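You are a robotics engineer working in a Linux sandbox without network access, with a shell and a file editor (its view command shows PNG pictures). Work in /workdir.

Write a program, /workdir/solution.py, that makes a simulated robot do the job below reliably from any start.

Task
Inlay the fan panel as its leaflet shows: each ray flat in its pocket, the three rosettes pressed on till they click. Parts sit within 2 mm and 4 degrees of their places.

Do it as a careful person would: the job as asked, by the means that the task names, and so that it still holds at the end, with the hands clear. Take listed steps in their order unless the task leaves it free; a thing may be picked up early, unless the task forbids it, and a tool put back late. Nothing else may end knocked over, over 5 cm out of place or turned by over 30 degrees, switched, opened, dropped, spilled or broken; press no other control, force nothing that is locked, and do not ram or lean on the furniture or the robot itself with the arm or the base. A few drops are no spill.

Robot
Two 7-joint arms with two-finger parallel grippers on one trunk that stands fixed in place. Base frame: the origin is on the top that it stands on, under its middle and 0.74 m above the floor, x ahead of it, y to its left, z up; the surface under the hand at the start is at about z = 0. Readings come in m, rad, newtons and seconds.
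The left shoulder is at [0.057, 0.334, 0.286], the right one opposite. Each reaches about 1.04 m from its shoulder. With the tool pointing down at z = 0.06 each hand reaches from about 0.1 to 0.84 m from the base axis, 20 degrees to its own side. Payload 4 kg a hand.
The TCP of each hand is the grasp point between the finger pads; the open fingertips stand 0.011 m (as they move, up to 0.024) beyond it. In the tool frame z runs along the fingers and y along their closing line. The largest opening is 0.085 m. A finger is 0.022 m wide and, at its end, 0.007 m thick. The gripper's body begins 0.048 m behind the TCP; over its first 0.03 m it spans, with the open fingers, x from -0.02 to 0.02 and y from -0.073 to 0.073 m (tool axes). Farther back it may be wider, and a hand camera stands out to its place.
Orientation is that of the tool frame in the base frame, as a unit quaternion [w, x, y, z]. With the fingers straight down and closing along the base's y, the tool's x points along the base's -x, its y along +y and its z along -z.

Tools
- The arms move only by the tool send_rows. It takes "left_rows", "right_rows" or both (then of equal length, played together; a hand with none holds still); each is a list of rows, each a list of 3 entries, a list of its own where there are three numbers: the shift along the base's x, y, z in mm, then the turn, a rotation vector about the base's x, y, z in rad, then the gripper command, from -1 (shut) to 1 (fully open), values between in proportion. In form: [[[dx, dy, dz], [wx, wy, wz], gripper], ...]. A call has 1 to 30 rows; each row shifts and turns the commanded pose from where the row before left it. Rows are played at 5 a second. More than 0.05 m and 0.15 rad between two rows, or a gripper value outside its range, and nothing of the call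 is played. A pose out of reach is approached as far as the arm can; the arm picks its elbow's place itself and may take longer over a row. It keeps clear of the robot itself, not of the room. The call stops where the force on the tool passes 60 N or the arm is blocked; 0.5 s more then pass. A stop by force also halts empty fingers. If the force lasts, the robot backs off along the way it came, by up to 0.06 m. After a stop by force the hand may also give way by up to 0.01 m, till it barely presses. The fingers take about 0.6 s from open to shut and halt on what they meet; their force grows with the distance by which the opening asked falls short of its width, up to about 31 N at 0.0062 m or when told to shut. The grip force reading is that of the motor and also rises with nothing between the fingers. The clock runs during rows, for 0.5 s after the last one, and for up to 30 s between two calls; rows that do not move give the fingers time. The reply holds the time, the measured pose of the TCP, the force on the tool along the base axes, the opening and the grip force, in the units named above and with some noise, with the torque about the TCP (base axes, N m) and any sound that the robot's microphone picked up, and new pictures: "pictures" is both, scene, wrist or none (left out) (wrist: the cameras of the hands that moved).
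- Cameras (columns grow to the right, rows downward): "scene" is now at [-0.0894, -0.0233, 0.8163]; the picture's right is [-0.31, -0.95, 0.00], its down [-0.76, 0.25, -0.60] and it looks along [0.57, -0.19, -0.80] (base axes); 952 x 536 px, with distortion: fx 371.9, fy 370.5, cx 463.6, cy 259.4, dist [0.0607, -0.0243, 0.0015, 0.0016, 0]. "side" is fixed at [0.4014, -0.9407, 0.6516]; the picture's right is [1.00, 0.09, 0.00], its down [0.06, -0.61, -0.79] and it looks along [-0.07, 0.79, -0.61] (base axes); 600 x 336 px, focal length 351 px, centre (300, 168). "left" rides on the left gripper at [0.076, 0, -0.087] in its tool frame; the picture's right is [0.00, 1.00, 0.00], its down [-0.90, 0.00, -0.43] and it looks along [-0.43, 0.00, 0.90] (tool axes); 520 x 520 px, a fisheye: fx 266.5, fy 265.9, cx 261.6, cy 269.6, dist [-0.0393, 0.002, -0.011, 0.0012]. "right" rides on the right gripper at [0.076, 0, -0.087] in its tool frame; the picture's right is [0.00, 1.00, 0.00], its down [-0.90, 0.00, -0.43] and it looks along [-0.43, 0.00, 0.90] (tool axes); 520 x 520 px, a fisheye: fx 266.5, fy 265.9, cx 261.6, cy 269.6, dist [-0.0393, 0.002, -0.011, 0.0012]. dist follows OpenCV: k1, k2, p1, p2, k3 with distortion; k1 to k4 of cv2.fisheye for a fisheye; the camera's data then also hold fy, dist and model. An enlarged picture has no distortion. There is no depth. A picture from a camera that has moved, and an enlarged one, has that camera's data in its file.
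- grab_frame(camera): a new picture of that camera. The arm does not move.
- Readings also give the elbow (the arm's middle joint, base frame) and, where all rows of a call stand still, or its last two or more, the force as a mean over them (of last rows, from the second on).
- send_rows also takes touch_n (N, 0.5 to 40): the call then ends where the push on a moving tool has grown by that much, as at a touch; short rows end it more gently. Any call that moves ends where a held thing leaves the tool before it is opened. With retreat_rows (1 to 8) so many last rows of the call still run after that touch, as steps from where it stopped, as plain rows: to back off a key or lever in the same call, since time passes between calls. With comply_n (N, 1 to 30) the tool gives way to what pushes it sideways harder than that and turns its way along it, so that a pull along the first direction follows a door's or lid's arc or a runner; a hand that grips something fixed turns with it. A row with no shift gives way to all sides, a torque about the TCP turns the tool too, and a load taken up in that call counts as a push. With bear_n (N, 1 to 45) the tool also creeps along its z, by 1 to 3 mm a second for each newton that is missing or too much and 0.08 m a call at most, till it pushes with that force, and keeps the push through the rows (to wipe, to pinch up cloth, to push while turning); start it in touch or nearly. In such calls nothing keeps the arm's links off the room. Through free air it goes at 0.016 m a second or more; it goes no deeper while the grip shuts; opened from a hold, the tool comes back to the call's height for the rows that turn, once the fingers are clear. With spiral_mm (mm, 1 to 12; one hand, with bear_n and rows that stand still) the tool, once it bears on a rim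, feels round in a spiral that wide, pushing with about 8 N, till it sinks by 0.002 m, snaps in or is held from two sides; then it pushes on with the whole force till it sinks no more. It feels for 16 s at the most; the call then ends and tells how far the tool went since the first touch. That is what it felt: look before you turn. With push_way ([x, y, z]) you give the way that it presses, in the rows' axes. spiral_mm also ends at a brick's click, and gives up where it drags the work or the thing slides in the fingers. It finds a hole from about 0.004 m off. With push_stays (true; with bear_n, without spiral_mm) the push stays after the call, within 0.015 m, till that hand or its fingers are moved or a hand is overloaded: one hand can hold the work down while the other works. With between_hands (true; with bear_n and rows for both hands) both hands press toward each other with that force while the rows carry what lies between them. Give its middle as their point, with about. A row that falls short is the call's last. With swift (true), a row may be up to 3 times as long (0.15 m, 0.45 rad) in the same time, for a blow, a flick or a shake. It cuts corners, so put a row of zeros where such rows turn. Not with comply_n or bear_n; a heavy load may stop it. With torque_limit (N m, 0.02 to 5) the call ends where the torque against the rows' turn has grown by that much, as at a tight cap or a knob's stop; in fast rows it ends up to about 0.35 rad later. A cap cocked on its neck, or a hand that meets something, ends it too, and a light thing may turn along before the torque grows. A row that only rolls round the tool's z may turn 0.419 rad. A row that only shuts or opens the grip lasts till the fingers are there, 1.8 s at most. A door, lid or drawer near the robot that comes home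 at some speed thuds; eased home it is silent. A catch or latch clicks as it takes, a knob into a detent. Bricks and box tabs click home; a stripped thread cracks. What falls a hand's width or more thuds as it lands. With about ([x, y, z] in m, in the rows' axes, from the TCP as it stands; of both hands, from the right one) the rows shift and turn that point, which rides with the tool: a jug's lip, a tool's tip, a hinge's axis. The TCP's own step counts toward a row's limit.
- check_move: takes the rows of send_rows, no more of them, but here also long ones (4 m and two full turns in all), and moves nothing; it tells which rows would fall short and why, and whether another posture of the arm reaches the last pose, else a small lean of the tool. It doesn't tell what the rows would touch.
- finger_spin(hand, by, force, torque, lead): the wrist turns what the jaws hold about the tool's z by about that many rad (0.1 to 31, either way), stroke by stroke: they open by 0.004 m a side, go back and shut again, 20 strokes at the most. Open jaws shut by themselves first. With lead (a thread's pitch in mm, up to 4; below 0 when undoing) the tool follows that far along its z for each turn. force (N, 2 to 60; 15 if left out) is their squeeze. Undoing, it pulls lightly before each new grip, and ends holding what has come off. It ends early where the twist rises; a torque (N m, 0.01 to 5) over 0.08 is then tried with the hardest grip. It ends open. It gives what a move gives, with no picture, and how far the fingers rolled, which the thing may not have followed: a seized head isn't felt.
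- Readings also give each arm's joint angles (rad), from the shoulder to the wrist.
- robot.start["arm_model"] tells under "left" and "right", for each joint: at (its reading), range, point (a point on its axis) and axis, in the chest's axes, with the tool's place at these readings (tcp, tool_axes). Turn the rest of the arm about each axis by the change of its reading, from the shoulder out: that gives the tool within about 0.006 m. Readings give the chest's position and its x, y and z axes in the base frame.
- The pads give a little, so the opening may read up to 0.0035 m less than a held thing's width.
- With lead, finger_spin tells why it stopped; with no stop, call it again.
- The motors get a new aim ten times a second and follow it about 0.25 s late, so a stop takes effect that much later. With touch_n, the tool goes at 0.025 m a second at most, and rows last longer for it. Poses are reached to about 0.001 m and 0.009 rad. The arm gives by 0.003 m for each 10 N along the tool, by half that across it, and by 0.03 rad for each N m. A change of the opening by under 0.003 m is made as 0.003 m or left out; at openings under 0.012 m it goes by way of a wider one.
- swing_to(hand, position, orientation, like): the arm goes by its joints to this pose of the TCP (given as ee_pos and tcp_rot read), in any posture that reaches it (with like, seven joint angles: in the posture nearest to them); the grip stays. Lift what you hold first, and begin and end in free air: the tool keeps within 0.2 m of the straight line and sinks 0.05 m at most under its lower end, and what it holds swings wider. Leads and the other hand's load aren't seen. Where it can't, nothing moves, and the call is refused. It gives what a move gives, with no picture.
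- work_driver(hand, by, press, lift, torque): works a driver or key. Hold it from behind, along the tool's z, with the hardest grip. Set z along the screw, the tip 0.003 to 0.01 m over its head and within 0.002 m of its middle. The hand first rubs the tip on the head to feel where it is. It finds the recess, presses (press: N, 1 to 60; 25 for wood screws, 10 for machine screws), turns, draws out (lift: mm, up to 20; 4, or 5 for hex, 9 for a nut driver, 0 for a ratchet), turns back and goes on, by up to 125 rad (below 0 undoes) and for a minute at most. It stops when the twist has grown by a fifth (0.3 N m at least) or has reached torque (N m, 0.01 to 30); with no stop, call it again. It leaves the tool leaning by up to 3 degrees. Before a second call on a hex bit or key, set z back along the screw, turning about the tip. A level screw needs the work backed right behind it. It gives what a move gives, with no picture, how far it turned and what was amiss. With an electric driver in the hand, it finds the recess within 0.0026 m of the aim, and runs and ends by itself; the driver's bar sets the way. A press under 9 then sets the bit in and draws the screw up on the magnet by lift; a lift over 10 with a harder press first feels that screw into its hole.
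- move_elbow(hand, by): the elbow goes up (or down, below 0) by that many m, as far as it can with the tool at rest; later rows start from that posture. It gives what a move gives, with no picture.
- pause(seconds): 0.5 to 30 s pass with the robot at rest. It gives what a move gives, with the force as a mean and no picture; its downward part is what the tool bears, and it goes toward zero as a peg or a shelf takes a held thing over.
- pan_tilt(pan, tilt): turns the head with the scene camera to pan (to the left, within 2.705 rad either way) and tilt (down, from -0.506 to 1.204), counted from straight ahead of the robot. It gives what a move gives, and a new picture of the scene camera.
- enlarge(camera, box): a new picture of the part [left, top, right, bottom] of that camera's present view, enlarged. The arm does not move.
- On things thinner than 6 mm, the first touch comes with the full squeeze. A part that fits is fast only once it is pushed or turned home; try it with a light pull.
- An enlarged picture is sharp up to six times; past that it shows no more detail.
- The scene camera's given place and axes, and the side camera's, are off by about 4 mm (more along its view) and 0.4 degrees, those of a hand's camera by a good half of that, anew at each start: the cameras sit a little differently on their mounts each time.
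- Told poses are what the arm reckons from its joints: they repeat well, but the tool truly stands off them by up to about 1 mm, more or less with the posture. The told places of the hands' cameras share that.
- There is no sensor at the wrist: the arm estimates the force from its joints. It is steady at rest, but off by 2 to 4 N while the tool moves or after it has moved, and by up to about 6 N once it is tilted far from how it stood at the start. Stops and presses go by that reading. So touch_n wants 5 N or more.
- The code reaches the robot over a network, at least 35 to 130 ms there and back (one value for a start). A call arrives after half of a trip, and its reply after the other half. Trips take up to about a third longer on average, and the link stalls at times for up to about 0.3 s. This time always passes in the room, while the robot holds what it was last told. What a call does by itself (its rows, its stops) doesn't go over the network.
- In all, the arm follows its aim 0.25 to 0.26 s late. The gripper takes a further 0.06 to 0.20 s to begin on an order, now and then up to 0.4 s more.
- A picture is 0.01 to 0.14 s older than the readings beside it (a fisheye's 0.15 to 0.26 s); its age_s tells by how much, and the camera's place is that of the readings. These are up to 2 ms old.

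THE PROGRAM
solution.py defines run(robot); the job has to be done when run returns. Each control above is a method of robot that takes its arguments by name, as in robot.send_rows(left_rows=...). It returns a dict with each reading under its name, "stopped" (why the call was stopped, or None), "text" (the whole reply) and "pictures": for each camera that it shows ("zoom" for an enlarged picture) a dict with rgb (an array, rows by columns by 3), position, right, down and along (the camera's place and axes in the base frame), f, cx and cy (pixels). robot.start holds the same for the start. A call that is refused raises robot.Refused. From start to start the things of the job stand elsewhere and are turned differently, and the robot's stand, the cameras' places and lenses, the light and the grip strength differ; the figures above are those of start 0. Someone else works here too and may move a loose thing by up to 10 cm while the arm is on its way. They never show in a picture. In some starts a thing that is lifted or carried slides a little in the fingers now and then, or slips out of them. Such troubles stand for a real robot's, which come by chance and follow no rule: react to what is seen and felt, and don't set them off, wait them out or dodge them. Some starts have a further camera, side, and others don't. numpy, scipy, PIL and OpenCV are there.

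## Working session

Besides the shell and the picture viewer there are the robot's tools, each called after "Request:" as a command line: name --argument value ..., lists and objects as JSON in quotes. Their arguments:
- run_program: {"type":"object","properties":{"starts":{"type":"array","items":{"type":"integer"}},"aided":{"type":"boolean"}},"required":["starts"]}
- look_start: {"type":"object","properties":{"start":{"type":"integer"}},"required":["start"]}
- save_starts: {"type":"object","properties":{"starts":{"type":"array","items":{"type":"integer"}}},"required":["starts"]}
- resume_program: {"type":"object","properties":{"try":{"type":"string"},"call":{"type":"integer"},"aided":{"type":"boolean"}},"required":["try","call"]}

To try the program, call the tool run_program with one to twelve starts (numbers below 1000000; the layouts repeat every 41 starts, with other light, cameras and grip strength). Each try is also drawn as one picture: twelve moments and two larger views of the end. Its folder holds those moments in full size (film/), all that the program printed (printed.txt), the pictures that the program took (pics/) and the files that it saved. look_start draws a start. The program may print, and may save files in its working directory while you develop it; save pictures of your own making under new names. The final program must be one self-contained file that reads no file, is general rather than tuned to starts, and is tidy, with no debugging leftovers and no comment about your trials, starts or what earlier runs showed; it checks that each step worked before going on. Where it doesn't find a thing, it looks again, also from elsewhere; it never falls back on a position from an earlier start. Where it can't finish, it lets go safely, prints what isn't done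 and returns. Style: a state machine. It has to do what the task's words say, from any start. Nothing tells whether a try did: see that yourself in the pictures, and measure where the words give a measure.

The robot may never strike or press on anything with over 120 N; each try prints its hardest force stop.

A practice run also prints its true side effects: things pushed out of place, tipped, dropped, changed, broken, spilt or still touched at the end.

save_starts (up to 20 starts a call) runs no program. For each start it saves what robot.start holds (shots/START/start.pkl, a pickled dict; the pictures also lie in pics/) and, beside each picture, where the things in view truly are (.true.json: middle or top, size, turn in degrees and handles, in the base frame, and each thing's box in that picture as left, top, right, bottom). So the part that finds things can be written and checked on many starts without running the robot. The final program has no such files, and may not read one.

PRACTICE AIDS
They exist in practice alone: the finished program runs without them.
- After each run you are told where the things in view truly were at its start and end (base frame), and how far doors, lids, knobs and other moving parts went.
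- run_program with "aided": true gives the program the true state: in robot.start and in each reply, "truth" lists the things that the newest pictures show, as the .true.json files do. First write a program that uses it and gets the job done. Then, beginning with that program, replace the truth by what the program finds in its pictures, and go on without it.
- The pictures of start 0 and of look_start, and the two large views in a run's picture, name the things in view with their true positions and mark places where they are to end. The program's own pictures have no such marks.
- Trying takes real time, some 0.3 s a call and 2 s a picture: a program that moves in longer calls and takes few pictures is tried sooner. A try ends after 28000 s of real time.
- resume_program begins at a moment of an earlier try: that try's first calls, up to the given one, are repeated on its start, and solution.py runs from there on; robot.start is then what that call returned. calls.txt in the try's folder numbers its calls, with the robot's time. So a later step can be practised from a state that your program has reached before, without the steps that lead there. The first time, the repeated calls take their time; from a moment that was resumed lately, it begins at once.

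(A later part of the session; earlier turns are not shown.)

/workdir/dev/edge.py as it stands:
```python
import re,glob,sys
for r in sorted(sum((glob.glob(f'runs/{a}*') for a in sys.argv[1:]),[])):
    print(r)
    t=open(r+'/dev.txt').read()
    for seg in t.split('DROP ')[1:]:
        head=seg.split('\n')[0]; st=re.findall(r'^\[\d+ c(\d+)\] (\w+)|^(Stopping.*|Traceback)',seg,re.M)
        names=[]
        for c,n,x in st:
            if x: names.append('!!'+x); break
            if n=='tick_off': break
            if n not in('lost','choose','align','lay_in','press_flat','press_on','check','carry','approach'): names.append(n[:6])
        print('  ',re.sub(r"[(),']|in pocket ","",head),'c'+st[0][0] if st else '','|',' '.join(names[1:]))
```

Request:
run_program --starts '[166,167,168]' --aided true

```text
start 166: the program ran to its end; ended at 1336 s after 798 calls; force stops 0; side effects: none; picture: runs/068_start166/film.png
truly, at the start (base frame, m): fan panel middle [0.318, -0.151, 0.021], turned -95.0 degrees; walnut ray middle [0.355, 0.14, 0.021], turned -90.0 degrees; lime ray middle [0.208, -0.43, 0.021], turned 12.0 degrees; cherry ray middle [0.235, 0.14, 0.021], turned -90.0 degrees; lime ray middle [0.415, 0.14, 0.021], turned 90.0 degrees; walnut ray middle [0.385, -0.433, 0.021], turned 90.0 degrees; lime ray middle [0.489, -0.461, 0.021], turned 116.0 degrees; cherry ray middle [0.315, -0.433, 0.021], turned -90.0 degrees; lime ray middle [0.295, 0.14, 0.021], turned 90.0 degrees; walnut ray middle [0.5, 0.185, 0.021], turned 96.0 degrees; large rosette middle [0.301, -0.614, 0.019], turned -145.0 degrees; small rosette middle [0.255, 0.26, 0.02], turned -90.0 degrees; small rosette middle [0.336, 0.245, 0.02], turned 163.0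 degrees; fan panel leaflet middle [0.62, -0.15, 0.133], turned -90.0 degrees; ray board middle [0.355, 0.185, 0.005], turned -90.0 degrees; rosette board middle [0.355, -0.485, 0.005], turned -90.0 degrees
truly, at the end (base frame, m): fan panel middle [0.319, -0.151, 0.021], turned -95.0 degrees; walnut ray middle [0.283, -0.05, 0.032], turned 75.0 degrees; lime ray middle [0.3, -0.236, 0.032], turned -65.0 degrees; cherry ray middle [0.339, -0.088, 0.032], turned 35.0 degrees; lime ray middle [0.348, -0.188, 0.032], turned -24.0 degrees; walnut ray middle [0.357, -0.154, 0.032], turned -5.0 degrees; lime ray middle [0.315, -0.064, 0.032], turned 55.0 degrees; cherry ray middle [0.329, -0.217, 0.032], turned -45.0 degrees; lime ray middle [0.354, -0.12, 0.032], turned 15.0 degrees; walnut ray middle [0.267, -0.246, 0.032], turned -85.0 degrees; large rosette middle [0.258, -0.146, 0.043], turned -64.0 degrees; small rosette middle [0.244, 0.013, 0.039], turned -95.0 degrees; small rosette middle [0.218, -0.302, 0.039], turned 175.0 degrees; rosette board middle [0.355, -0.485, 0.005], turned -90.0 degrees; orange t-shirt middle [0.291, 0.427, 0.043], its own corners (two of the hem, then the upper outer ends) [[0.3, 0.333, 0.004], [0.274, 0.437, 0.002], [0.419, 0.347, 0.011], [0.225, 0.362, 0.001]], the middle of its top edge [0.324, 0.537, 0.004], 12% lying open; duster middle [0.557, 0.392, 0.018], its own corners [[0.616, 0.449, 0.003], [0.659, 0.372, 0.007], [0.42, 0.34, 0.001], [0.587, 0.465, 0.009]], 31% lying open
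truly, parts that move: door lever turns from 0 (shut) to 40 (open) degrees: -0 at the start, -0 to -0 on the way, -0 at the end

start 167: the program ran to its end; ended at 1200 s after 860 calls; force stops 1, the hardest at 61 N; side effects: none; picture: runs/068_start167/film.png
truly, at the start (base frame, m): fan panel middle [0.259, 0.006, 0.021], turned -88.0 degrees; walnut ray middle [0.305, 0.29, 0.021], turned -90.0 degrees; lime ray middle [0.195, -0.283, 0.021], turned 90.0 degrees; cherry ray middle [0.185, 0.29, 0.021], turned -90.0 degrees; lime ray middle [0.381, 0.311, 0.021], turned 91.0 degrees; walnut ray middle [0.351, -0.423, 0.021], turned -139.0 degrees; lime ray middle [0.495, -0.311, 0.017], turned 178.0 degrees; cherry ray middle [0.265, -0.283, 0.021], turned -90.0 degrees; lime ray middle [0.245, 0.29, 0.021], turned 90.0 degrees; walnut ray middle [0.476, 0.35, 0.018], turned -119.0 degrees; large rosette middle [0.205, -0.438, 0.02], turned -20.0 degrees; small rosette middle [0.205, 0.41, 0.02], turned -90.0 degrees; small rosette middle [0.277, 0.418, 0.02], turned 35.0 degrees; ray board middle [0.305, 0.335, 0.005], turned -90.0 degrees; fan panel leaflet middle [0.582, 0.03, 0.133], turned -90.0 degrees; duster middle [0.507, 0.542, 0.018], its own corners [[0.566, 0.599, 0.003], [0.609, 0.522, 0.007], [0.37, 0.49, 0.001], [0.538, 0.615, 0.009]], 31% lying open
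truly, at the end (base frame, m): fan panel middle [0.259, 0.006, 0.021], turned -88.0 degrees; walnut ray middle [0.298, 0.007, 0.032], turned 1.0 degrees; lime ray middle [0.119, 0.357, 0.012], turned -72.0 degrees; cherry ray middle [0.276, -0.058, 0.032], turned -38.0 degrees; lime ray middle [0.25, -0.081, 0.032], turned -58.0 degrees; walnut ray middle [0.218, -0.094, 0.032], turned -78.0 degrees; lime ray middle [0.246, 0.092, 0.032], turned 62.0 degrees; cherry ray middle [0.273, 0.07, 0.032], turned 42.0 degrees; lime ray middle [0.293, -0.028, 0.032], turned -18.0 degrees; walnut ray middle [0.213, 0.103, 0.032], turned 81.0 degrees; large rosette middle [0.198, 0.004, 0.043], turned -178.0 degrees; small rosette middle [0.175, -0.155, 0.039], turned -89.0 degrees; small rosette middle [0.167, 0.161, 0.039], turned 92.0 degrees; duster middle [0.507, 0.542, 0.018], its own corners [[0.566, 0.599, 0.003], [0.609, 0.522, 0.007], [0.37, 0.49, 0.001], [0.538, 0.615, 0.009]], 31% lying open; orange t-shirt middle [0.241, 0.577, 0.043], its own corners (two of the hem, then the upper outer ends) [[0.25, 0.483, 0.004], [0.224, 0.587, 0.002], [0.369, 0.497, 0.011], [0.175, 0.512, 0.001]], the middle of its top edge [0.274, 0.687, 0.004], 12% lying open; ray board middle [0.308, 0.336, 0.005], turned -90.0 degrees
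Stopping (skipped): no part for the lime ray in pocket 6 is in sight and in reach

start 168: the program ran to its end; ended at 1168 s after 773 calls; force stops 0; side effects: none; picture: runs/068_start168/film.png
truly, at the start (base frame, m): fan panel middle [0.309, 0.06, 0.021], turned -88.0 degrees; walnut ray middle [0.305, 0.34, 0.021], turned -90.0 degrees; lime ray middle [0.195, -0.233, 0.021], turned 90.0 degrees; cherry ray middle [0.185, 0.34, 0.021], turned -90.0 degrees; lime ray middle [0.365, 0.34, 0.021], turned 90.0 degrees; walnut ray middle [0.335, -0.233, 0.021], turned 90.0 degrees; lime ray middle [0.447, -0.28, 0.021], turned -118.0 degrees; cherry ray middle [0.265, -0.233, 0.021], turned -90.0 degrees; lime ray middle [0.245, 0.34, 0.021], turned 90.0 degrees; walnut ray middle [0.425, 0.34, 0.021], turned -90.0 degrees; large rosette middle [0.319, -0.402, 0.02], turned -93.0 degrees; small rosette middle [0.182, 0.447, 0.02], turned -162.0 degrees; small rosette middle [0.295, 0.46, 0.02], turned -90.0 degrees; fan panel leaflet middle [0.57, 0.05, 0.133], turned -90.0 degrees; duster middle [0.507, 0.592, 0.018], its own corners [[0.566, 0.649, 0.003], [0.609, 0.572, 0.007], [0.37, 0.54, 0.001], [0.538, 0.665, 0.009]], 31% lying open; orange t-shirt middle [0.241, 0.627, 0.043], its own corners (two of the hem, then the upper outer ends) [[0.25, 0.533, 0.004], [0.224, 0.637, 0.002], [0.369, 0.547, 0.011], [0.175, 0.562, 0.001]], the middle of its top edge [0.274, 0.737, 0.004], 12% lying open
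truly, at the end (base frame, m): fan panel middle [0.308, 0.063, 0.021], turned -88.0 degrees; walnut ray middle [0.347, 0.065, 0.032], turned 3.0 degrees; lime ray middle [0.342, 0.031, 0.032], turned -17.0 degrees; cherry ray middle [0.321, 0.128, 0.032], turned 42.0 degrees; lime ray middle [0.339, 0.098, 0.032], turned 22.0 degrees; walnut ray middle [0.268, -0.037, 0.032], turned -77.0 degrees; lime ray middle [0.301, -0.024, 0.032], turned -58.0 degrees; cherry ray middle [0.326, 0.0, 0.032], turned -37.0 degrees; lime ray middle [0.293, 0.149, 0.032], turned 63.0 degrees; walnut ray middle [0.26, 0.16, 0.032], turned 82.0 degrees; large rosette middle [0.247, 0.061, 0.043], turned 92.0 degrees; small rosette middle [0.227, -0.098, 0.039], turned -177.0 degrees; small rosette middle [0.213, 0.217, 0.039], turned -178.0 degrees; duster middle [0.507, 0.592, 0.018], its own corners [[0.566, 0.649, 0.003], [0.609, 0.572, 0.007], [0.37, 0.54, 0.001], [0.538, 0.665, 0.009]], 31% lying open; orange t-shirt middle [0.241, 0.627, 0.043], its own corners (two of the hem, then the upper outer ends) [[0.25, 0.533, 0.004], [0.224, 0.637, 0.002], [0.369, 0.547, 0.011], [0.175, 0.562, 0.001]], the middle of its top edge [0.274, 0.737, 0.004], 12% lying open; ray board middle [0.305, 0.385, 0.005], turned -90.0 degrees
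```

```bash
cd /workdir && python3 dev/edge.py 068 | cut -c1-200
```

```text
runs/068_start166
   walnut ray 9 at 173 lands 146 [0.159 0.223 0.017] -149.0 5 c51 | grasp
   walnut ray 5 at 186 lands 155 [0.154 -0.207 0.012] 120.0 0 c73 | grasp
   walnut ray 1 at 161 lands 143 [0.182 -0.404 0.018] -175.0 172 c162 | grasp tip look_a rescue look_a survey rescue look_a grasp
   cherry ray 3 at 137 lands 105 [0.142 -0.395 0.012] 85.0 0 c295 | grasp
   cherry ray 7 at 167 lands 146 [0.195 0.274 0.02] -131.0 10 c317 | grasp
   lime ray 8 at 180 lands 132 [0.124 0.214 0.012] -19.0 0 c451 | grasp
   lime ray 6 at 149 lands 136 [0.121 0.209 0.012] -14.0 0 c475 | rescue look_a look_a grasp
   lime ray 2 at 179 lands 149 [0.169 -0.431 0.012] -116.0 0 c576 | grasp
   lime ray 4 at 145 lands 105 [0.109 -0.237 0.012] 42.0 0 c595 | grasp
   large rosette at 189 lands 198 [0.213 -0.456 0.02] -80.0 0 c670 | grasp
   left small rosette at 144 lands 120 [0.15 0.25 0.011] 165.0 0 c717 | grasp
   right small rosette at 159 lands 139 [0.131 -0.211 0.011] -68.0 0 c762 | grasp
runs/068_start167
   walnut ray 1 at 174 lands 156 [0.216 -0.341 0.023] -108.0 3 c48 | grasp
   cherry ray 3 at 182 lands 148 [0.204 -0.364 0.021] -10.0 0 c173 | grasp
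   lime ray 2 at 160 lands 180 [0.24 -0.328 0.025] -151.0 22 c219 | grasp
   lime ray 8 at 174 lands 140 [0.184 0.264 0.021] -93.0 0 c241 | grasp
   lime ray 6 at 131 lands 82 [0.14 0.313 0.018] -106.0 14 c314 | look_a grasp
   large rosette at 152 lands 133 [0.185 -0.286 0.02] 126.0 0 c720 | grasp
   right small rosette at 175 lands 185 [0.245 0.333 0.02] -66.0 0 c766 | grasp
   left small rosette at 156 lands 129 [0.187 -0.353 0.02] -163.0 0 c786 | grasp
runs/068_start168
   walnut ray 9 at 172 lands 141 [0.118 0.201 0.012] 3.0 0 c52 | grasp
   walnut ray 1 at 189 lands 168 [0.122 -0.174 0.017] -50.0 8 c104 | grasp
   walnut ray 5 at 146 lands 69 [0.077 -0.263 0.012] 140.0 180 c151 | grasp tip look_a rescue look_a grasp
   cherry ray 7 at 168 lands 112 [0.17 -0.307 0.021] -28.0 0 c263 | grasp
   cherry ray 3 at 132 lands 70 [0.081 -0.263 0.015] 117.0 94 c284 | rescue look_a grasp
   lime ray 2 at 177 lands 164 [0.22 -0.293 0.025] -139.0 21 c397 | grasp
   lime ray 4 at 155 lands 113 [0.162 0.282 0.021] 40.0 0 c419 | grasp
   lime ray 8 at 134 lands 107 [0.099 0.23 0.012] -34.0 0 c467 | grasp
   lime ray 6 at 168 lands 137 [0.195 0.307 0.021] -48.0 0 c541 | grasp
   large rosette at 166 lands 94 [0.109 -0.25 0.016] -14.0 6 c587 | grasp
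   left small rosette at 158 lands 127 [0.171 -0.269 0.02] 94.0 0 c699 | grasp
   right small rosette at 165 lands 144 [0.192 0.387 0.02] -117.0 0 c718 | grasp
```

```bash
cd /workdir && ls && ls dev && wc -l main.py && awk 'length>120' main.py | wc -l && cat mk.sh && tail -60 runs/068_start167/dev.txt
```

```text
__pycache__
dev
main.py
mk.sh
pics
runs
shots
solution.py
start0
tmp
tools.py
v.png
v2.png
anom.py
anom2.py
chk.py
col.py
d.sh
drops.py
e.sh
e062.txt
e1.py
e2.py
e3.py
edge.py
geo.py
gpanel.py
gray.py
gros.py
layouts.py
leafs.py
lg.py
lib0.py
main_v1.py
main_v10.py
main_v11a.py
main_v11b.py
main_v11c.py
main_v12a.py
main_v2.py
main_v3.py
main_v4.py
main_v5.py
main_v6.py
main_v7.py
main_v8.py
main_v9.py
mkappr.py
mkleaf.py
mkpan.py
mkplan.py
mkset.py
mkwide.py
p1.py
p_217.py
p_alias.py
p_col.py
p_drop.py
p_edge.py
p_from.py
p_one.py
p_rim.py
p_ros.py
p_turn.py
p_watch.py
rec.sh
replay.py
show.py
sum.py
t_alias.py
t_appr.py
t_cal.py
t_col.py
t_col2.py
t_dip.py
t_doubt.py
t_edge.py
t_fit.py
t_flip.py
t_held.py
t_insp.py
t_leaf.py
t_leaf2.py
t_mask.py
t_near.py
t_oak.py
t_pan.py
t_plan.py
t_recall.py
t_roll.py
t_ros.py
t_seat.py
t_sight.py
t_start.py
t_var.py
t_var2.py
t_wide.py
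t_z.py
wrap.py
x.py
x2.py
x3.py
1571 main.py
0
#!/bin/sh
# mk.sh [RUN CALL [probe.py]]
cat main.py dev/wrap.py > solution.py
[ -n "$1" ] && echo "_RESUME=('$1',$2)" >> solution.py
[ -n "$3" ] && cat $3 >> solution.py
python3 -c "import solution"
[1117 c804] press_on 
      move True [-0.3 -0.2 -0.3] [ 0.3 -0.1 -0.3] 
    send l {'touch_n': 10} -> None [ 178.9 -152.    63.2] F [-0.5  0.2  5.4] {}
      move True [-0.2 -0.8  1.6] [ 0.2 -0.1 -0.2] 
    send l {'bear_n': 14, 'push_way': [0, 0, -1]} -> None [ 179.1 -152.3   63.1] F [-0.8  1.8 14. ] {}
    send l {'bear_n': 18, 'push_way': [0, 0, -1]} -> None [ 179.2 -152.5   63. ] F [-1.4  2.1 17.7] {}
    send l {'bear_n': 22, 'push_way': [0, 0, -1]} -> None [ 178.9 -152.3   62. ] F [-1.9  2.8 20.2] {'heard': 'snap'}
      move True [0.6 0.  0.3] [ 0.3 -0.   0.2] 
[1133 c815] check 
    #399 panel sup 0.98 [199.2, 2.4, 0.0, 0.0, -0.0, -88.5]
        truth-est [-1.   1.2  0.7] yaw -89.0 tilt 0
    #400 small rosette sup 0.91 moved [-0.7, -0.1, -0.2, -0.1, 0.2, -0.4] at [ 176.  -156.3   26.8] yaw 46.1 tilt 0.2 w 26.5
[1133 c817] tick_off 
[1133 c817] choose 
[1133 c818] approach left left small rosette cost 35 from [ 186. -352.    5.] lean 20
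        truth-est [-0.7 -0.6  0.9] yaw -163.0 tilt 0
    #401 small rosette sup 1.00 moved [1.8, -0.8, 2.8, 0.1, -0.1, 0.2] at [ 187.7 -352.3    7.6] yaw 16.8 tilt 0.1 w 37.2
      tone walnut [-0.67  0.06 -0.3 ]
[1141 c822] grasp 
    send l {'touch_n': 8} -> None [ 193.4 -350.    42.7] F [ 0.4 -0.9  3.3] {}
        truth-est [-1.2 -0.5  1.6] yaw -163.0 tilt 0
    #402 small rosette sup 0.72 moved [1.2, -0.3, 0.4, 0.4, -0.4, -0.2] at [ 188.2 -352.4    7.9] yaw 16.7 tilt 0.5 w 18.9
[1146 c826] carry 
A part has slipped out of the left hand.
    send l {} -> stopped in row 7 (left hand): the held thing left the tool; the commanded pose is now the measured one [ 231.7 -206.7   97.3] F [ 0.4 -0.7  1.5] {}
      move False [  58.2 -367.     0.5] [-0.  -0.5 10.9] ('to', array([174., 160.,  97.]), [0.628, 1.105, -1.031, 1.274, 0.579, 1.162, 1.382])
[1149 c827] lost 
[1149 c827] look_around 
    #403 parts [('ws', 213, -266, 0.98)]
[1151 c829] choose 
[1159 c832] approach right left small rosette cost 26 from [ 213. -266.    4.] lean 15
        truth-est [-0.2  1.1 -0.5] yaw 172.0 tilt 0
    #404 small rosette sup 0.88 moved [-1.1, 1.0, 4.9, 0.1, 0.1, 0.8] at [ 211.2 -266.1    9. ] yaw 37.6 tilt 0.1 w 37.2
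      tone walnut [-0.84  0.05 -0.28]
[1165 c835] grasp 
    send r {'touch_n': 8} -> None [ 214.1 -263.    43.9] F [1.9 1.3 1.2] {}
        truth-est [1.1 1.7 0.6] yaw 173.0 tilt 1
    #405 small rosette sup 0.87 moved [0.0, -1.1, -0.2, -0.7, -0.4, 0.1] at [ 211.  -266.8    8.9] yaw 37.7 tilt 0.7 w 18.5
[1170 c839] carry 
        truth-est [2.6 0.2 0.9] yaw 91.0 tilt 1
    #406 small rosette sup 0.91 moved [-0.2, -0.9, -0.4, 0.8, 0.3, 0.1] at [167.5 159.9  61.6] yaw -43.6 tilt 0.7 w 18.5
[1174 c841] align 
    #407 panel sup 0.97 [197.1, 3.1, 0.0, 0.0, -0.0, -88.2]
        truth-est [ 3.1 -0.4  0.3] yaw 92.0 tilt 0
    #408 small rosette sup 0.89 moved [-0.2, 0.4, 0.1, 0.1, -0.2, -0.0] at [164.9 160.4  41.2] yaw -43.2 tilt 0.2 w 18.5
    #409 panel sup 0.96 [197.0, 3.6, 0.0, 0.0, -0.0, -88.2]
[1176 c845] press_on 
      move True [-0.4  0.1 -0. ] [-0.   0.   0.1] 
    send r {'touch_n': 10} -> None [169.9 158.5  63.5] F [-0.6  2.   3.9] {}
      move True [-0.5  0.3  1.5] [0.  0.1 0.1] 
    send r {'bear_n': 14, 'push_way': [0, 0, -1]} -> None [169.8 159.   62.8] F [-1.7 -2.  14.5] {}
    send r {'bear_n': 18, 'push_way': [0, 0, -1]} -> None [169.5 158.9  62. ] F [-0.8 -3.  18. ] {'heard': 'snap'}
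      move True [ 0.1 -0.2  0.5] [ 0.1 -0.1 -0. ] 
[1191 c856] check 
    #410 panel sup 0.98 [197.5, 3.4, 0.0, -0.0, -0.0, -88.3]
        truth-est [ 1.8 -0.   0.8] yaw 92.0 tilt 0
    #411 small rosette sup 0.72 moved [-0.7, 0.6, -0.3, 0.1, 0.2, 0.1] at [165.2 161.1  26.7] yaw -43.1 tilt 0.2 w 26.5
[1191 c858] tick_off 
[1191 c858] choose 
PANEL [197.5, 3.4, 0.0, -0.0, -0.0, -88.3]
```

```bash
cd /workdir && sed -n 1,520p main.py
```

```text
"""Inlay the fan panel: nine rays into their pockets, then three rosettes onto their pegs.

Everything is found with the hand cameras, by fitting the known shapes to the edges in a picture.
A held part and the panel are measured from the same camera place, so that the errors of arm and
camera cancel where it counts. Lengths are in mm, angles in rad, poses are 4 x 4 matrices.
"""
from contextlib import suppress
from dataclasses import dataclass
from functools import partial
from itertools import product

import cv2
import numpy as np
from numpy.linalg import inv, norm
from scipy.optimize import least_squares, linear_sum_assignment
from scipy.spatial.transform import Rotation


# ------------------------------------------------------------------ geometry

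def frame(shift=(0, 0, 0), turn=(0, 0, 0)):
    pose = np.eye(4)
    pose[:3, :3] = Rotation.from_rotvec(turn).as_matrix()
    pose[:3, 3] = shift
    return pose


def level(x=0, y=0, z=0, yaw=0):
    return frame((x, y, z), (0, 0, yaw))


def raised(pose, by):
    return level(z=by) @ pose


def put(pose, points):
    return np.asarray(points, float) @ pose[:3, :3].T + pose[:3, 3]


def turn_of(pose):
    return Rotation.from_matrix(pose[:3, :3]).as_rotvec()


def yaw_of(pose):
    return np.arctan2(pose[1, 0], pose[0, 0])


def tilt_of(pose):
    return np.arccos(np.clip(pose[2, 2], -1, 1))


def toppled(pose):
    return tilt_of(pose) > np.radians(35)


def wrap(angle, period=2 * np.pi):
    return (angle + period / 2) % period - period / 2


def gap(a, b):
    """Distance and angle between two poses."""
    between = inv(a) @ b
    return norm(between[:3, 3]), norm(turn_of(between))


def blend(a, b, share):
    """The pose that lies this share of the way from a to b."""
    between = inv(a) @ b
    return a @ frame(share * between[:3, 3], share * turn_of(between))


def circle(x, y, radius, count=32):
    angles = np.arange(count) * 2 * np.pi / count
    return np.c_[x + radius * np.cos(angles), y + radius * np.sin(angles)]


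def mirrored(half):
    """Anticlockwise outline from its lower half, given from the left end to the right end."""
    half = np.array(half, float)
    return np.vstack([half, half[-2:0:-1] * (1, -1)])


def inset(outline, by):
    side = np.roll(outline, -1, 0) - outline
    after = side[:, ::-1] * (-1, 1) / norm(side, axis=1, keepdims=True)
    before = np.roll(after, 1, 0)
    return outline + by * (after + before) / (1 + (after * before).sum(1, keepdims=True))


def layers(*rings):
    """Corners of a convex solid from its (outline, height) rings."""
    return np.vstack([np.c_[outline, np.full(len(outline), z)] for outline, z in rings])


def block(xs, ys, zs):
    return np.array(list(product(np.linspace(*xs, 3), np.linspace(*ys, 3), np.linspace(*zs, 5))))


def along_sides(corners, counts):
    """Points and directions along a closed line, so many on each of its sides."""
    sides = np.roll(corners, -1, 0) - corners
    index = np.repeat(np.arange(len(corners)), counts)
    share = (np.arange(len(index)) - (np.cumsum(counts) - counts)[index] + 0.5) / counts[index]
    return corners[index] + share[:, None] * sides[index], sides[index]


ANY, DARKER_INSIDE, NEW_MATERIAL = range(3)     # what marks an edge in a picture
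EDGE = np.dtype([("point", float, 3), ("direction", float, 3), ("kind", int), ("wall", float), ("weight", float),
                 ("hue", float, 2), ("hue_range", float)])


def edge_samples(points, directions, kind, wall=0.0, weight=1.0, hue=np.nan, hue_range=1.0):
    """Points on an edge; wall is the height of a face that rises from it to a second edge, hue that of its body."""
    samples = np.zeros(len(points), EDGE)
    for name, value in zip(EDGE.names, (points, directions, kind, wall, weight, hue, hue_range)):
        samples[name] = value
    return samples


# ------------------------------------------------------------------ the kit

DOWN = np.diag([-1.0, 1.0, -1.0, 1.0])      # the tool pointing down, at no yaw
FINGERTIP = np.array([(-11, 0, 24), (11, 0, 24)], float)      # its corners when shut, in the tool's frame
WIDE_SHORTFALL = 10.0                       # fingers that stand wide open end this much short of that
LEANS = (0, 5, -5, 10, -10, 15, -15, 20, -20, 26, -26, 32, 38, 44)      # degrees; the camera rises with them
PINCH_SLACK = np.radians(25)                # by this much the fingers themselves turn a rim that they pinch
LAY_ROLL = np.radians(48)                   # a pinched part that leans so far falls onto its underside
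PART_HEIGHT = 23.0
BOARD_TOP, POCKET_FLOOR, PANEL_TOP, HUB_TOP, PEG_HEIGHT = 9.0, 20.0, 27.0, 32.0, 10.0


def tips_at(tool, x, z):
    """The tool, shifted till its shut fingertips stand over (x, 0) and reach down to z."""
    tips = put(tool, FINGERTIP)
    return frame((x - tips[:, 0].mean(), -tips[:, 1].mean(), z - tips[:, 2].min())) @ tool


def tips_round(tool, x, z):
    """The same for a round handle: leaning fingers go a little past it, so that their low corners take it."""
    return frame(5.5 * tool[:3, 2] * (1, 1, 0)) @ tips_at(tool, x, z)


@dataclass(eq=False)
class Shape:
    """A part in its own frame, whose origin is the middle of its underside."""
    name: str
    outline: np.ndarray
    body: list              # convex solids
    wall: float             # the height of the body's upright side
    handle: np.ndarray      # the ridge or boss that the fingers take
    width: float            # of the handle where it is taken
    shoulder: float         # the height down to which the fingertips may go
    entry: float            # how far over its home it first meets the panel
    petals: int             # 1 for a ray
    topple: float           # its tilt where it lies on handle and rim
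    hue_range: float        # how far sheen and shade shift the hue over its face

    @property
    def half_width(self):
        return self.outline[:, 1].max()

    @property
    def opening(self):
        """Of the fingers as they come down over the handle."""
        return self.width + 18

    def edges(self, view, pose):
        """Samples of the silhouettes of body and handle."""
        solids = self.body + [self.handle]
        covered = view.cover([put(pose, solid) for solid in solids])
        from_top = put(inv(pose), view.pose[:3, 3])[2] > 0
        hue = view.median(view.hues, self.face(pose))
        found = []
        for solid in solids:
            pixels = view.pixels(put(pose, solid))
            hull = cv2.convexHull(pixels.astype(np.float32), returnPoints=False)[:, 0]
            lengths = norm(np.roll(pixels[hull], -1, 0) - pixels[hull], axis=1)
            points, directions = along_sides(solid[hull], np.ceil(lengths / 5).astype(int).clip(0, 150))
            at, outward = view.across(pose, points, directions)
            outer = view.pick(covered, at + 2.5 * outward) == 0
            samples = edge_samples(points, directions, np.where(outer, NEW_MATERIAL, ANY),
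                                   (self.wall - points[:, 2]).clip(0), np.where(outer, 1.0, 0.4), hue, self.hue_range)
            found.append(samples[points[:, 2] > self.shoulder + 4 if solid is self.handle and from_top else outer])
        return np.concatenate(found)

    def solids(self, pose):
        return [put(pose, solid) for solid in self.body + [self.handle]]

    def face(self, pose):
        """Spots all over the part's face."""
        return put(pose, layers(*[(self.outline * share, 10) for share in (0.2, 0.35, 0.5, 0.65, 0.8)]))

    def lowest(self, pose):
        return np.vstack(self.solids(pose))[:, 2].min()

    def resting(self, pose):
        """The ways in which the part may rest about this pose: upright first, then toppled to each side."""
        middle = (0, 0, PART_HEIGHT / 3)
        axes = circle(0, 0, self.topple, 2 if self.petals == 1 else 8)
        for x, y in [(0, 0), *axes]:
            turned = level(yaw=yaw_of(pose)) @ frame(turn=(x, y, 0))
            shift = put(pose, middle) - put(turned, middle)
            yield level(*shift[:2], self.lowest(pose) - self.lowest(turned)) @ turned

    def apart(self, pose, other):
        """The most by which the outline at one pose stands beside that at another, seen from above."""
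        rim = layers((self.outline, 0))
        return norm((put(pose, rim) - put(other, rim))[:, :2], axis=1).max()

    def grips(self):
        """(lean in degrees, pose of the tool in the part's frame) for each way to take the handle.

        The fingers stand in line with a rosette's petals: set askew, they would turn it as they press.
        """
        for heading, lean in product(np.linspace(0, 2 * np.pi, max(self.petals, 2), endpoint=False), LEANS):
            tool = level(yaw=heading) @ frame(turn=(0, np.radians(lean), 0)) @ DOWN
            if self.petals > 1:
                yield lean, tips_round(tool, 0, self.shoulder)
            else:
                yield lean, tips_at(tool, np.clip(18 + 50 * tool[0, 2], 18, 36), self.shoulder)


def ray_shape():
    outline = mirrored([(-62.5, 0), (-57.95, -5.36), (36.35, -21.97), (54.6, -17.1), (62.5, 0)])
    plate = layers((inset(outline, 1.2), 0), (outline, 2), (outline, 10), (inset(outline, 1.6), 12))
    ridge = layers(*[(circle(x, 0, radius - less, 12), z) for x, radius in ((-21.5, 5.5), (38.2, 10.5))
                     for z, less in ((12, 0), (20.3, 0), (22, 0.4), (PART_HEIGHT, 3))])
    return Shape("ray", outline, [plate], 10, ridge, width=20, shoulder=12.5, entry=PANEL_TOP - POCKET_FLOOR,
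                 petals=1, topple=np.radians(136), hue_range=0.1)


def rosette_shape(name, petals, radii, boss, topple):
    angles = np.linspace(-1, 1, 9) * np.pi / petals
    radii = np.r_[radii[:0:-1], radii]
    rims = [np.c_[radii * np.cos(angles + turn), radii * np.sin(angles + turn)]
            for turn in np.arange(petals) * 2 * np.pi / petals]
    wedges = [np.vstack([rim, np.roll(rim[[0, -1]], 1, 0) * -0.2]) for rim in rims]
    knob = layers(*[(circle(0, 0, boss * share), z)
                    for z, share in ((4.5, 1), (17.6, 1), (21, 0.72), (PART_HEIGHT, 0.35))])
    return Shape(name, np.vstack(rims), [layers((wedge, 0), (wedge, 4.5)) for wedge in wedges], 4.5, knob,
                 width=2 * boss, shoulder=9.0, entry=PEG_HEIGHT, petals=petals, topple=np.radians(topple),
                 hue_range=0.2)


RAY = ray_shape()
LARGE = rosette_shape("large rosette", 12, [47.1, 46.7, 45.5, 43.6, 41.5], boss=15.0, topple=155)
SMALL = rosette_shape("small rosette", 8, [21.15, 20.95, 20.4, 19.6, 18.6], boss=9.6, topple=128)

# The panel's frame has its origin on the table under the hub; the fan opens toward +y.
POCKET_ANGLES = np.radians(np.arange(10, 180, 20))
POCKET = mirrored([(36.44, 0), (41.38, -5.84), (136.11, -22.51), (154.61, -17.49), (162.8, 0)])
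PANEL_OUTLINE = np.vstack([circle(0, 0, 176, 120)[:61], [(-184, 0), (-184, -52), (184, -52), (184, 0)]])
PANEL_MIDDLE = (0, 60, PANEL_TOP)
PANEL_BORDER = layers((circle(0, 0, 169, 120)[2:59], PANEL_TOP))        # bare oak between pockets and rim


def rim_samples(corners, kind):
    lengths = norm(np.roll(corners, -1, 0) - corners, axis=1)
    return edge_samples(*along_sides(corners, np.ceil(lengths / 3).astype(int)), kind)


POCKET_RIMS = [rim_samples(put(level(yaw=angle), layers((POCKET, PANEL_TOP))), DARKER_INSIDE)
               for angle in POCKET_ANGLES]
HUB_RIM = rim_samples(layers((circle(0, 0, 30, 48), HUB_TOP)), ANY)
PANEL_RIM = rim_samples(layers((PANEL_OUTLINE, PANEL_TOP)), NEW_MATERIAL)


def panel_edges(view, pose, inlaid=()):
    """Samples of the rims of hub and pockets and of the panel's silhouette, where no inlaid part hides them."""
    rim = PANEL_RIM.copy()
    facing = np.cross(rim["direction"], put(inv(pose), view.pose[:3, 3]) - rim["point"])[:, 2] < 0
    rim["point"][facing, 2], rim["wall"][facing] = 0, PANEL_TOP
    samples = np.concatenate(POCKET_RIMS + [HUB_RIM, rim])
    hidden = view.cover([solid for place in inlaid for solid in place.shape.solids(pose @ place.pose)], margin=2)
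    return samples[view.pick(hidden, view.pixels(put(pose, samples["point"]))) == 0]


@dataclass(eq=False)
class Place:
    """Where a part belongs, in the panel's frame."""
    name: str
    step: int               # in the leaflet
    shape: Shape
    wood: str
    pose: np.ndarray
    filled: bool = False
    attempts: int = 0

    def poses(self, panel):
        """The poses of the part at home, one for each petal that may point along the panel."""
        petals = self.shape.petals
        return [panel @ self.pose @ level(yaw=2 * np.pi * k / petals) for k in range(petals)]

    def miss(self, panel, pose):
        """How far a part at this pose is from home: sideways, upward, and its angle."""
        home = min(self.poses(panel), key=lambda home: gap(home, pose)[1])
        off = inv(home) @ pose
        return norm(off[:2, 3]), off[2, 3], norm(turn_of(off))


def leaflet_places():
    woods = "walnut lime cherry lime walnut lime cherry lime walnut".split()
    steps = {"walnut": 2, "cherry": 3, "lime": 4}
    places = [Place(f"{wood} ray in pocket {k + 1}", steps[wood], RAY, wood,
                    level(yaw=angle) @ level(99.7, 0, POCKET_FLOOR))
              for k, (wood, angle) in enumerate(zip(woods, POCKET_ANGLES))]
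    places.append(Place("large rosette", 5, LARGE, "cherry", level(0, 0, HUB_TOP)))
    places += [Place(f"{side} small rosette", 6, SMALL, "walnut", level(x, -27, PANEL_TOP))
               for side, x in (("right", 158), ("left", -158))]
    return places


@dataclass(eq=False)
class Part:
    shape: Shape
    wood: str
    pose: np.ndarray
    support: float = 0.0    # the share of its outline that the picture bore out
    missed: bool = False    # whether the fingers failed to take its handle

    def pinches(self):
        """(lean, opening, tool at the part, tool that lays it upright at the origin) for each way to move it."""
        if toppled(self.pose):
            return list(self.rim_pinches())
        pinches = [(lean, self.shape.opening, self.pose @ grip, grip) for lean, grip in self.shape.grips()]
        return pinches + list(self.end_pinches()) if self.shape is RAY else pinches

    def end_pinches(self):
        """A ray is taken by the two ends of its ridge: the fingers need no room beside it, and lean across it."""
        middle = (self.shape.handle[:, 0].min() + self.shape.handle[:, 0].max()) / 2
        for heading, lean, aside in product((-np.pi / 2, np.pi / 2), LEANS, (0, 5, -5)):
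            if aside == 0 or abs(lean) <= 20:
                tool = level(yaw=heading) @ frame(turn=(0, np.radians(lean), 0)) @ DOWN
                tool = level(y=aside) @ tips_round(tool, middle, self.shape.shoulder) @ level(z=WIDE_SHORTFALL)
                yield lean, 85, self.pose @ tool, tool

    def rim_pinches(self):
        """A toppled part is taken by its raised rim, and leant on its other rim to fall flat."""
        rim = put(self.pose, layers((self.shape.outline, self.shape.wall / 2)))
        top = rim[rim[:, 2].argmax()]
        at_top = level(*top, np.arctan2(-self.pose[0, 2], self.pose[1, 2]))     # the handle faces its +y
        along = -put(inv(at_top), self.pose[:3, 3])[0]
        overhang = tilt_of(self.pose) - np.pi / 2
        across, height = self.shape.half_width * np.array([1 - 2 * np.sin(LAY_ROLL), 2 * np.cos(LAY_ROLL)])
        for heading, lean, follow in product((0, np.pi), (0, 10, -10, 20, 32), (0, 0.5, 1)):
            slack = (1 - follow) * PINCH_SLACK
            roll = np.clip(overhang - np.clip(overhang, -slack, slack), -np.pi / 4, np.pi / 4)
            tool = level(yaw=heading) @ frame(turn=(0, np.radians(lean), 0)) @ DOWN @ level(z=-12)
            yield (abs(lean) + 20 * follow, self.shape.wall + 19, at_top @ frame(turn=(-roll, 0, 0)) @ tool,
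                   frame((along, across, height), (LAY_ROLL, 0, 0)) @ tool)


# ------------------------------------------------------------------ seeing

# Tones (log green, log red/green, log green/blue), counted from that of the oak panel.
TONES = {"walnut": (-0.7, 0.04, -0.28), "cherry": (-0.35, 0.25, -0.03), "lime": (0.24, -0.12, -0.22),
         "oak": (-0.1, 0.0, 0.0), "shaded oak": (-0.7, 0.05, 0.08), "table": (-0.2, -0.41, -0.28),
         "board": (-0.05, -0.28, -0.5), "paper": (0.5, -0.17, -0.36), "grey": (-1.0, -0.19, -0.39),
         "yellow": (0.1, 0.0, 0.7)}
TONE_SPREAD = (0.35, 0.06, 0.1)
WOODS = {"walnut": ["walnut"], "cherry": ["cherry"], "lime": ["lime", "paper"]}     # bright light bleaches lime
OPPONENT = np.array([[0.3, 0.5, 0.2], [1.2, -1.2, 0], [0.5, 0.5, -1.0]], np.float32)
NUDGES = [frame(nudge[:3], nudge[3:]) for nudge in 1e-4 * np.eye(6)]
CELL = 3.0                                  # mm for each cell of a view from above


def tones(rgb):
    logs = np.log(np.asarray(rgb, np.float32) + 4)
    return np.stack([logs[..., 1], logs[..., 0] - logs[..., 1], logs[..., 1] - logs[..., 2]], -1)


def unlikeness(seen, material):
    return (((seen - TONES[material]) / TONE_SPREAD) ** 2).sum(-1)


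def likeness(rgb, oak):
    """For each material, how likely it is that the colours show it."""
    seen = tones(rgb) - oak
    misfit = np.array([unlikeness(seen, material) for material in TONES])
    weights = np.exp((misfit.min(0) - misfit) / 2)
    return dict(zip(TONES, (weights / weights.sum(0)).astype(np.float32)))


def camera_pose(picture):
    axes = np.array([picture["right"], picture["down"], picture["along"]], float).T
    return frame(1000 * np.array(picture["position"]), Rotation.from_matrix(axes).as_rotvec())


def project(lens, points):
    """Pixels of points that are given in the camera's frame."""
    flat = points[..., :2] / np.maximum(points[..., 2:], 1.0)
    if lens.get("model") == "fisheye":
        radius = np.maximum(norm(flat, axis=-1, keepdims=True), 1e-9)
        angle = np.arctan(radius).clip(0, 1.25)
        flat = flat / radius * angle * np.polyval([*lens["dist"][::-1], 1], angle ** 2)
    return flat * (lens["f"], lens.get("fy", lens["f"])) + (lens["cx"], lens["cy"])


def gripper_solids(tool, opening):
    """Blocks that hold the fingers and their links at this opening."""
    half = opening / 2
    tip = 24 - 52.5 * (1 - np.sqrt(1 - ((half - 4.8) / 57.15) ** 2))
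    blocks = [block((-12, 12), (half - 1, half + 8), (tip - 40, tip + 1)),
              block((-9, 9), (half, half + 15), (tip - 40, tip - 3)),
              block((-15, 15), (half - 1, half + 22), (tip - 52, tip - 32)),
              block((-21, 21), (half / 2 + 5, half / 2 + 28), (-75, tip - 47)),
              block((-21, 21), (half / 2 + 28, half / 2 + 52), (-75, tip - 47)),
              block((-30, 38), (0, 45), (-90, -66))]
    blocks += [corners * (1, -1, 1) for corners in blocks]
    return [put(tool, corners) for corners in blocks]


class View:
    """A picture of a hand camera, with what is known to stand in the way masked out."""

    def __init__(self, picture, hand):
        self.lens = picture
        self.rgb = np.ascontiguousarray(picture["rgb"])
        self.told = camera_pose(picture)
        self.pose = self.told @ hand.camera_error
        self.inverse = inv(self.pose)
        self.colours = cv2.GaussianBlur(self.rgb.astype(np.float32) @ OPPONENT.T, (0, 0), 0.8)
        self.hues = cv2.GaussianBlur(np.ascontiguousarray(tones(self.rgb)[..., 1:]), (0, 0), 1.1)
        height, width = self.rgb.shape[:2]
        self.clear = np.zeros((height, width), np.uint8)
        self.clear[4:-4, 4:-4] = 1
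        if picture.get("model") == "fisheye":
            rows, columns = np.ogrid[:height, :width]
            self.clear[np.hypot(columns - picture["cx"], rows - picture["cy"]) > 0.93 * picture["f"]] = 0
        self.hide(gripper_solids(hand.pose, hand.opening))

    def pixels(self, points):
        return project(self.lens, put(self.inverse, points))

    def pick(self, image, pixels):
        """The image's values at these pixels; 0 outside of it."""
        height, width = image.shape[:2]
        columns, rows = np.rint(pixels).astype(int).T
        inside = (columns >= 0) & (columns < width) & (rows >= 0) & (rows < height)
        return image[rows.clip(0, height - 1), columns.clip(0, width - 1)] * inside

    def median(self, image, points):
        """The image's median over those of the points that are in sight; NaN if they are too few."""
        pixels = self.pixels(points)
        columns, rows = np.rint(pixels[self.pick(self.clear, pixels) > 0]).astype(int).T
        return np.median(image[rows, columns], 0) if len(rows) >= 5 else np.full(image.shape[2], np.nan)

    def cover(self, solids, margin=0):
        """A mask of the convex solids, grown by so many pixels."""
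        mask = np.zeros_like(self.clear)
        for solid in solids:
            hull = cv2.convexHull(np.rint(self.pixels(solid).clip(-4000, 4000) * 4).astype(np.int32))
            cv2.fillConvexPoly(mask, hull, 1, shift=2)
        return cv2.dilate(mask, np.ones((2 * margin + 1,) * 2, np.uint8))

    def hide(self, solids):
        self.clear[self.cover(solids, margin=3) > 0] = 0

    def across(self, pose, points, directions):
        """Where points of a line appear, and the line's normal there."""
        at = self.pixels(put(pose, points))
        step = directions / norm(directions, axis=1, keepdims=True) * 0.05
        tangent = self.pixels(put(pose, points + step)) - at
        return at, tangent[:, ::-1] * (1, -1) / (norm(tangent, axis=1, keepdims=True) + 1e-12)

    @staticmethod
    def profiles(image, at, normal, offsets):
        """The image's values along each normal, at each of the offsets."""
        tangent = normal[:, ::-1] * (-1, 1)
        grid = (at[:, None, None] + offsets[:, None, None] * normal[:, None, None]
                + np.arange(-2, 3)[:, None] * tangent[:, None, None]).reshape(len(at), -1, 2)
        return cv2.remap(image, grid.astype(np.float32), None, cv2.INTER_CUBIC,
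                         borderMode=cv2.BORDER_REPLICATE).reshape(len(at), len(offsets), 5, -1).mean(2)

    def slopes(self, image, at, normal, offsets):
        """The image's change along each normal, at each of the offsets."""
        profile = self.profiles(image, at, normal, np.r_[offsets[0] - 0.5, offsets, offsets[-1] + 0.5])
        return profile[:, 2:] - profile[:, :-2]

    def seek(self, pose, samples, reach):
        """The samples in sight, how each shifts with the pose, and the offset and strength of its edge."""
        at, normal = self.across(pose, samples["point"], samples["direction"])
        seen = self.pick(self.clear, at) > 0
        samples, at, normal = samples[seen], at[seen], normal[seen]
        if len(samples) < 25:
            return None
        offsets = np.arange(-reach - 0.5, reach + 0.51, 0.5)
        kind = samples["kind"][:, None]
        slope = self.slopes(self.colours, at, normal, offsets)
        size = np.where(kind == DARKER_INSIDE, (-slope[..., 0]).clip(0), norm(slope, axis=2))
        wall_top = self.pixels(put(pose, samples["point"] + samples["wall"][:, None] * (0, 0, 1)))
        hue, second = (norm(self.slopes(self.hues, line, normal, offsets), axis=2) for line in (at, wall_top))
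        within = self.profiles(self.hues, at, normal, offsets - 2.5)
        no_wall = ((at - wall_top) * normal).sum(1, keepdims=True) < 2
        foreign = norm(within - samples["hue"][:, None], axis=2) / samples["hue_range"][:, None]
        parting = (hue + np.minimum(second, 2 * hue)) / (1 + np.nan_to_num(foreign * no_wall) ** 4)
        merit = np.where(kind == NEW_MATERIAL, np.sqrt(size) * parting, size)
        before, peak, after = size[:, :-2], size[:, 1:-1], size[:, 2:]
        merit = merit[:, 1:-1] * (peak > before) * (peak >= after) * np.exp(-0.5 * (offsets[1:-1] / reach) ** 2)
        best = np.arange(len(at)), merit.argmax(1)
        fine = 0.25 * (before - after)[best] / np.minimum((before - 2 * peak + after)[best], -1e-6)
        real = (merit[best] > 0) & ((kind[:, 0] != NEW_MATERIAL) | (hue[:, 1:-1][best] > 0.012))
        shifts = [((self.pixels(put(pose @ nudge, samples["point"])) - at) * normal).sum(1) / 1e-4 for nudge in NUDGES]
        return samples, np.stack(shifts, 1), offsets[1:-1][best[1]] + fine.clip(-0.5, 0.5), peak[best] * real

    def from_above(self, z):
        """The picture laid on the level z: colours, where they count, and each cell's place."""
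        span = np.arange(-1.05, 1.05, CELL / (self.pose[2, 3] - z)) * (self.pose[2, 3] - z)
        xs, ys = np.meshgrid(span + self.pose[0, 3], span + self.pose[1, 3])
        places = np.stack([xs, ys, np.full_like(xs, z)], -1)
        grid = self.pixels(places).astype(np.float32)
        rgb = cv2.remap(cv2.GaussianBlur(self.rgb, (0, 0), 0.7), grid, None, cv2.INTER_LINEAR)
        return rgb, cv2.remap(self.clear, grid, None, cv2.INTER_NEAREST).astype(np.float32), places


def fit(views, edges, start, spread, reaches):
    """Move a pose till its edges lie on the pictures', held to the start by the spread of each axis.

    Gives the pose and the share of the visible outline that has an edge under it, in the worst view.
    """
```

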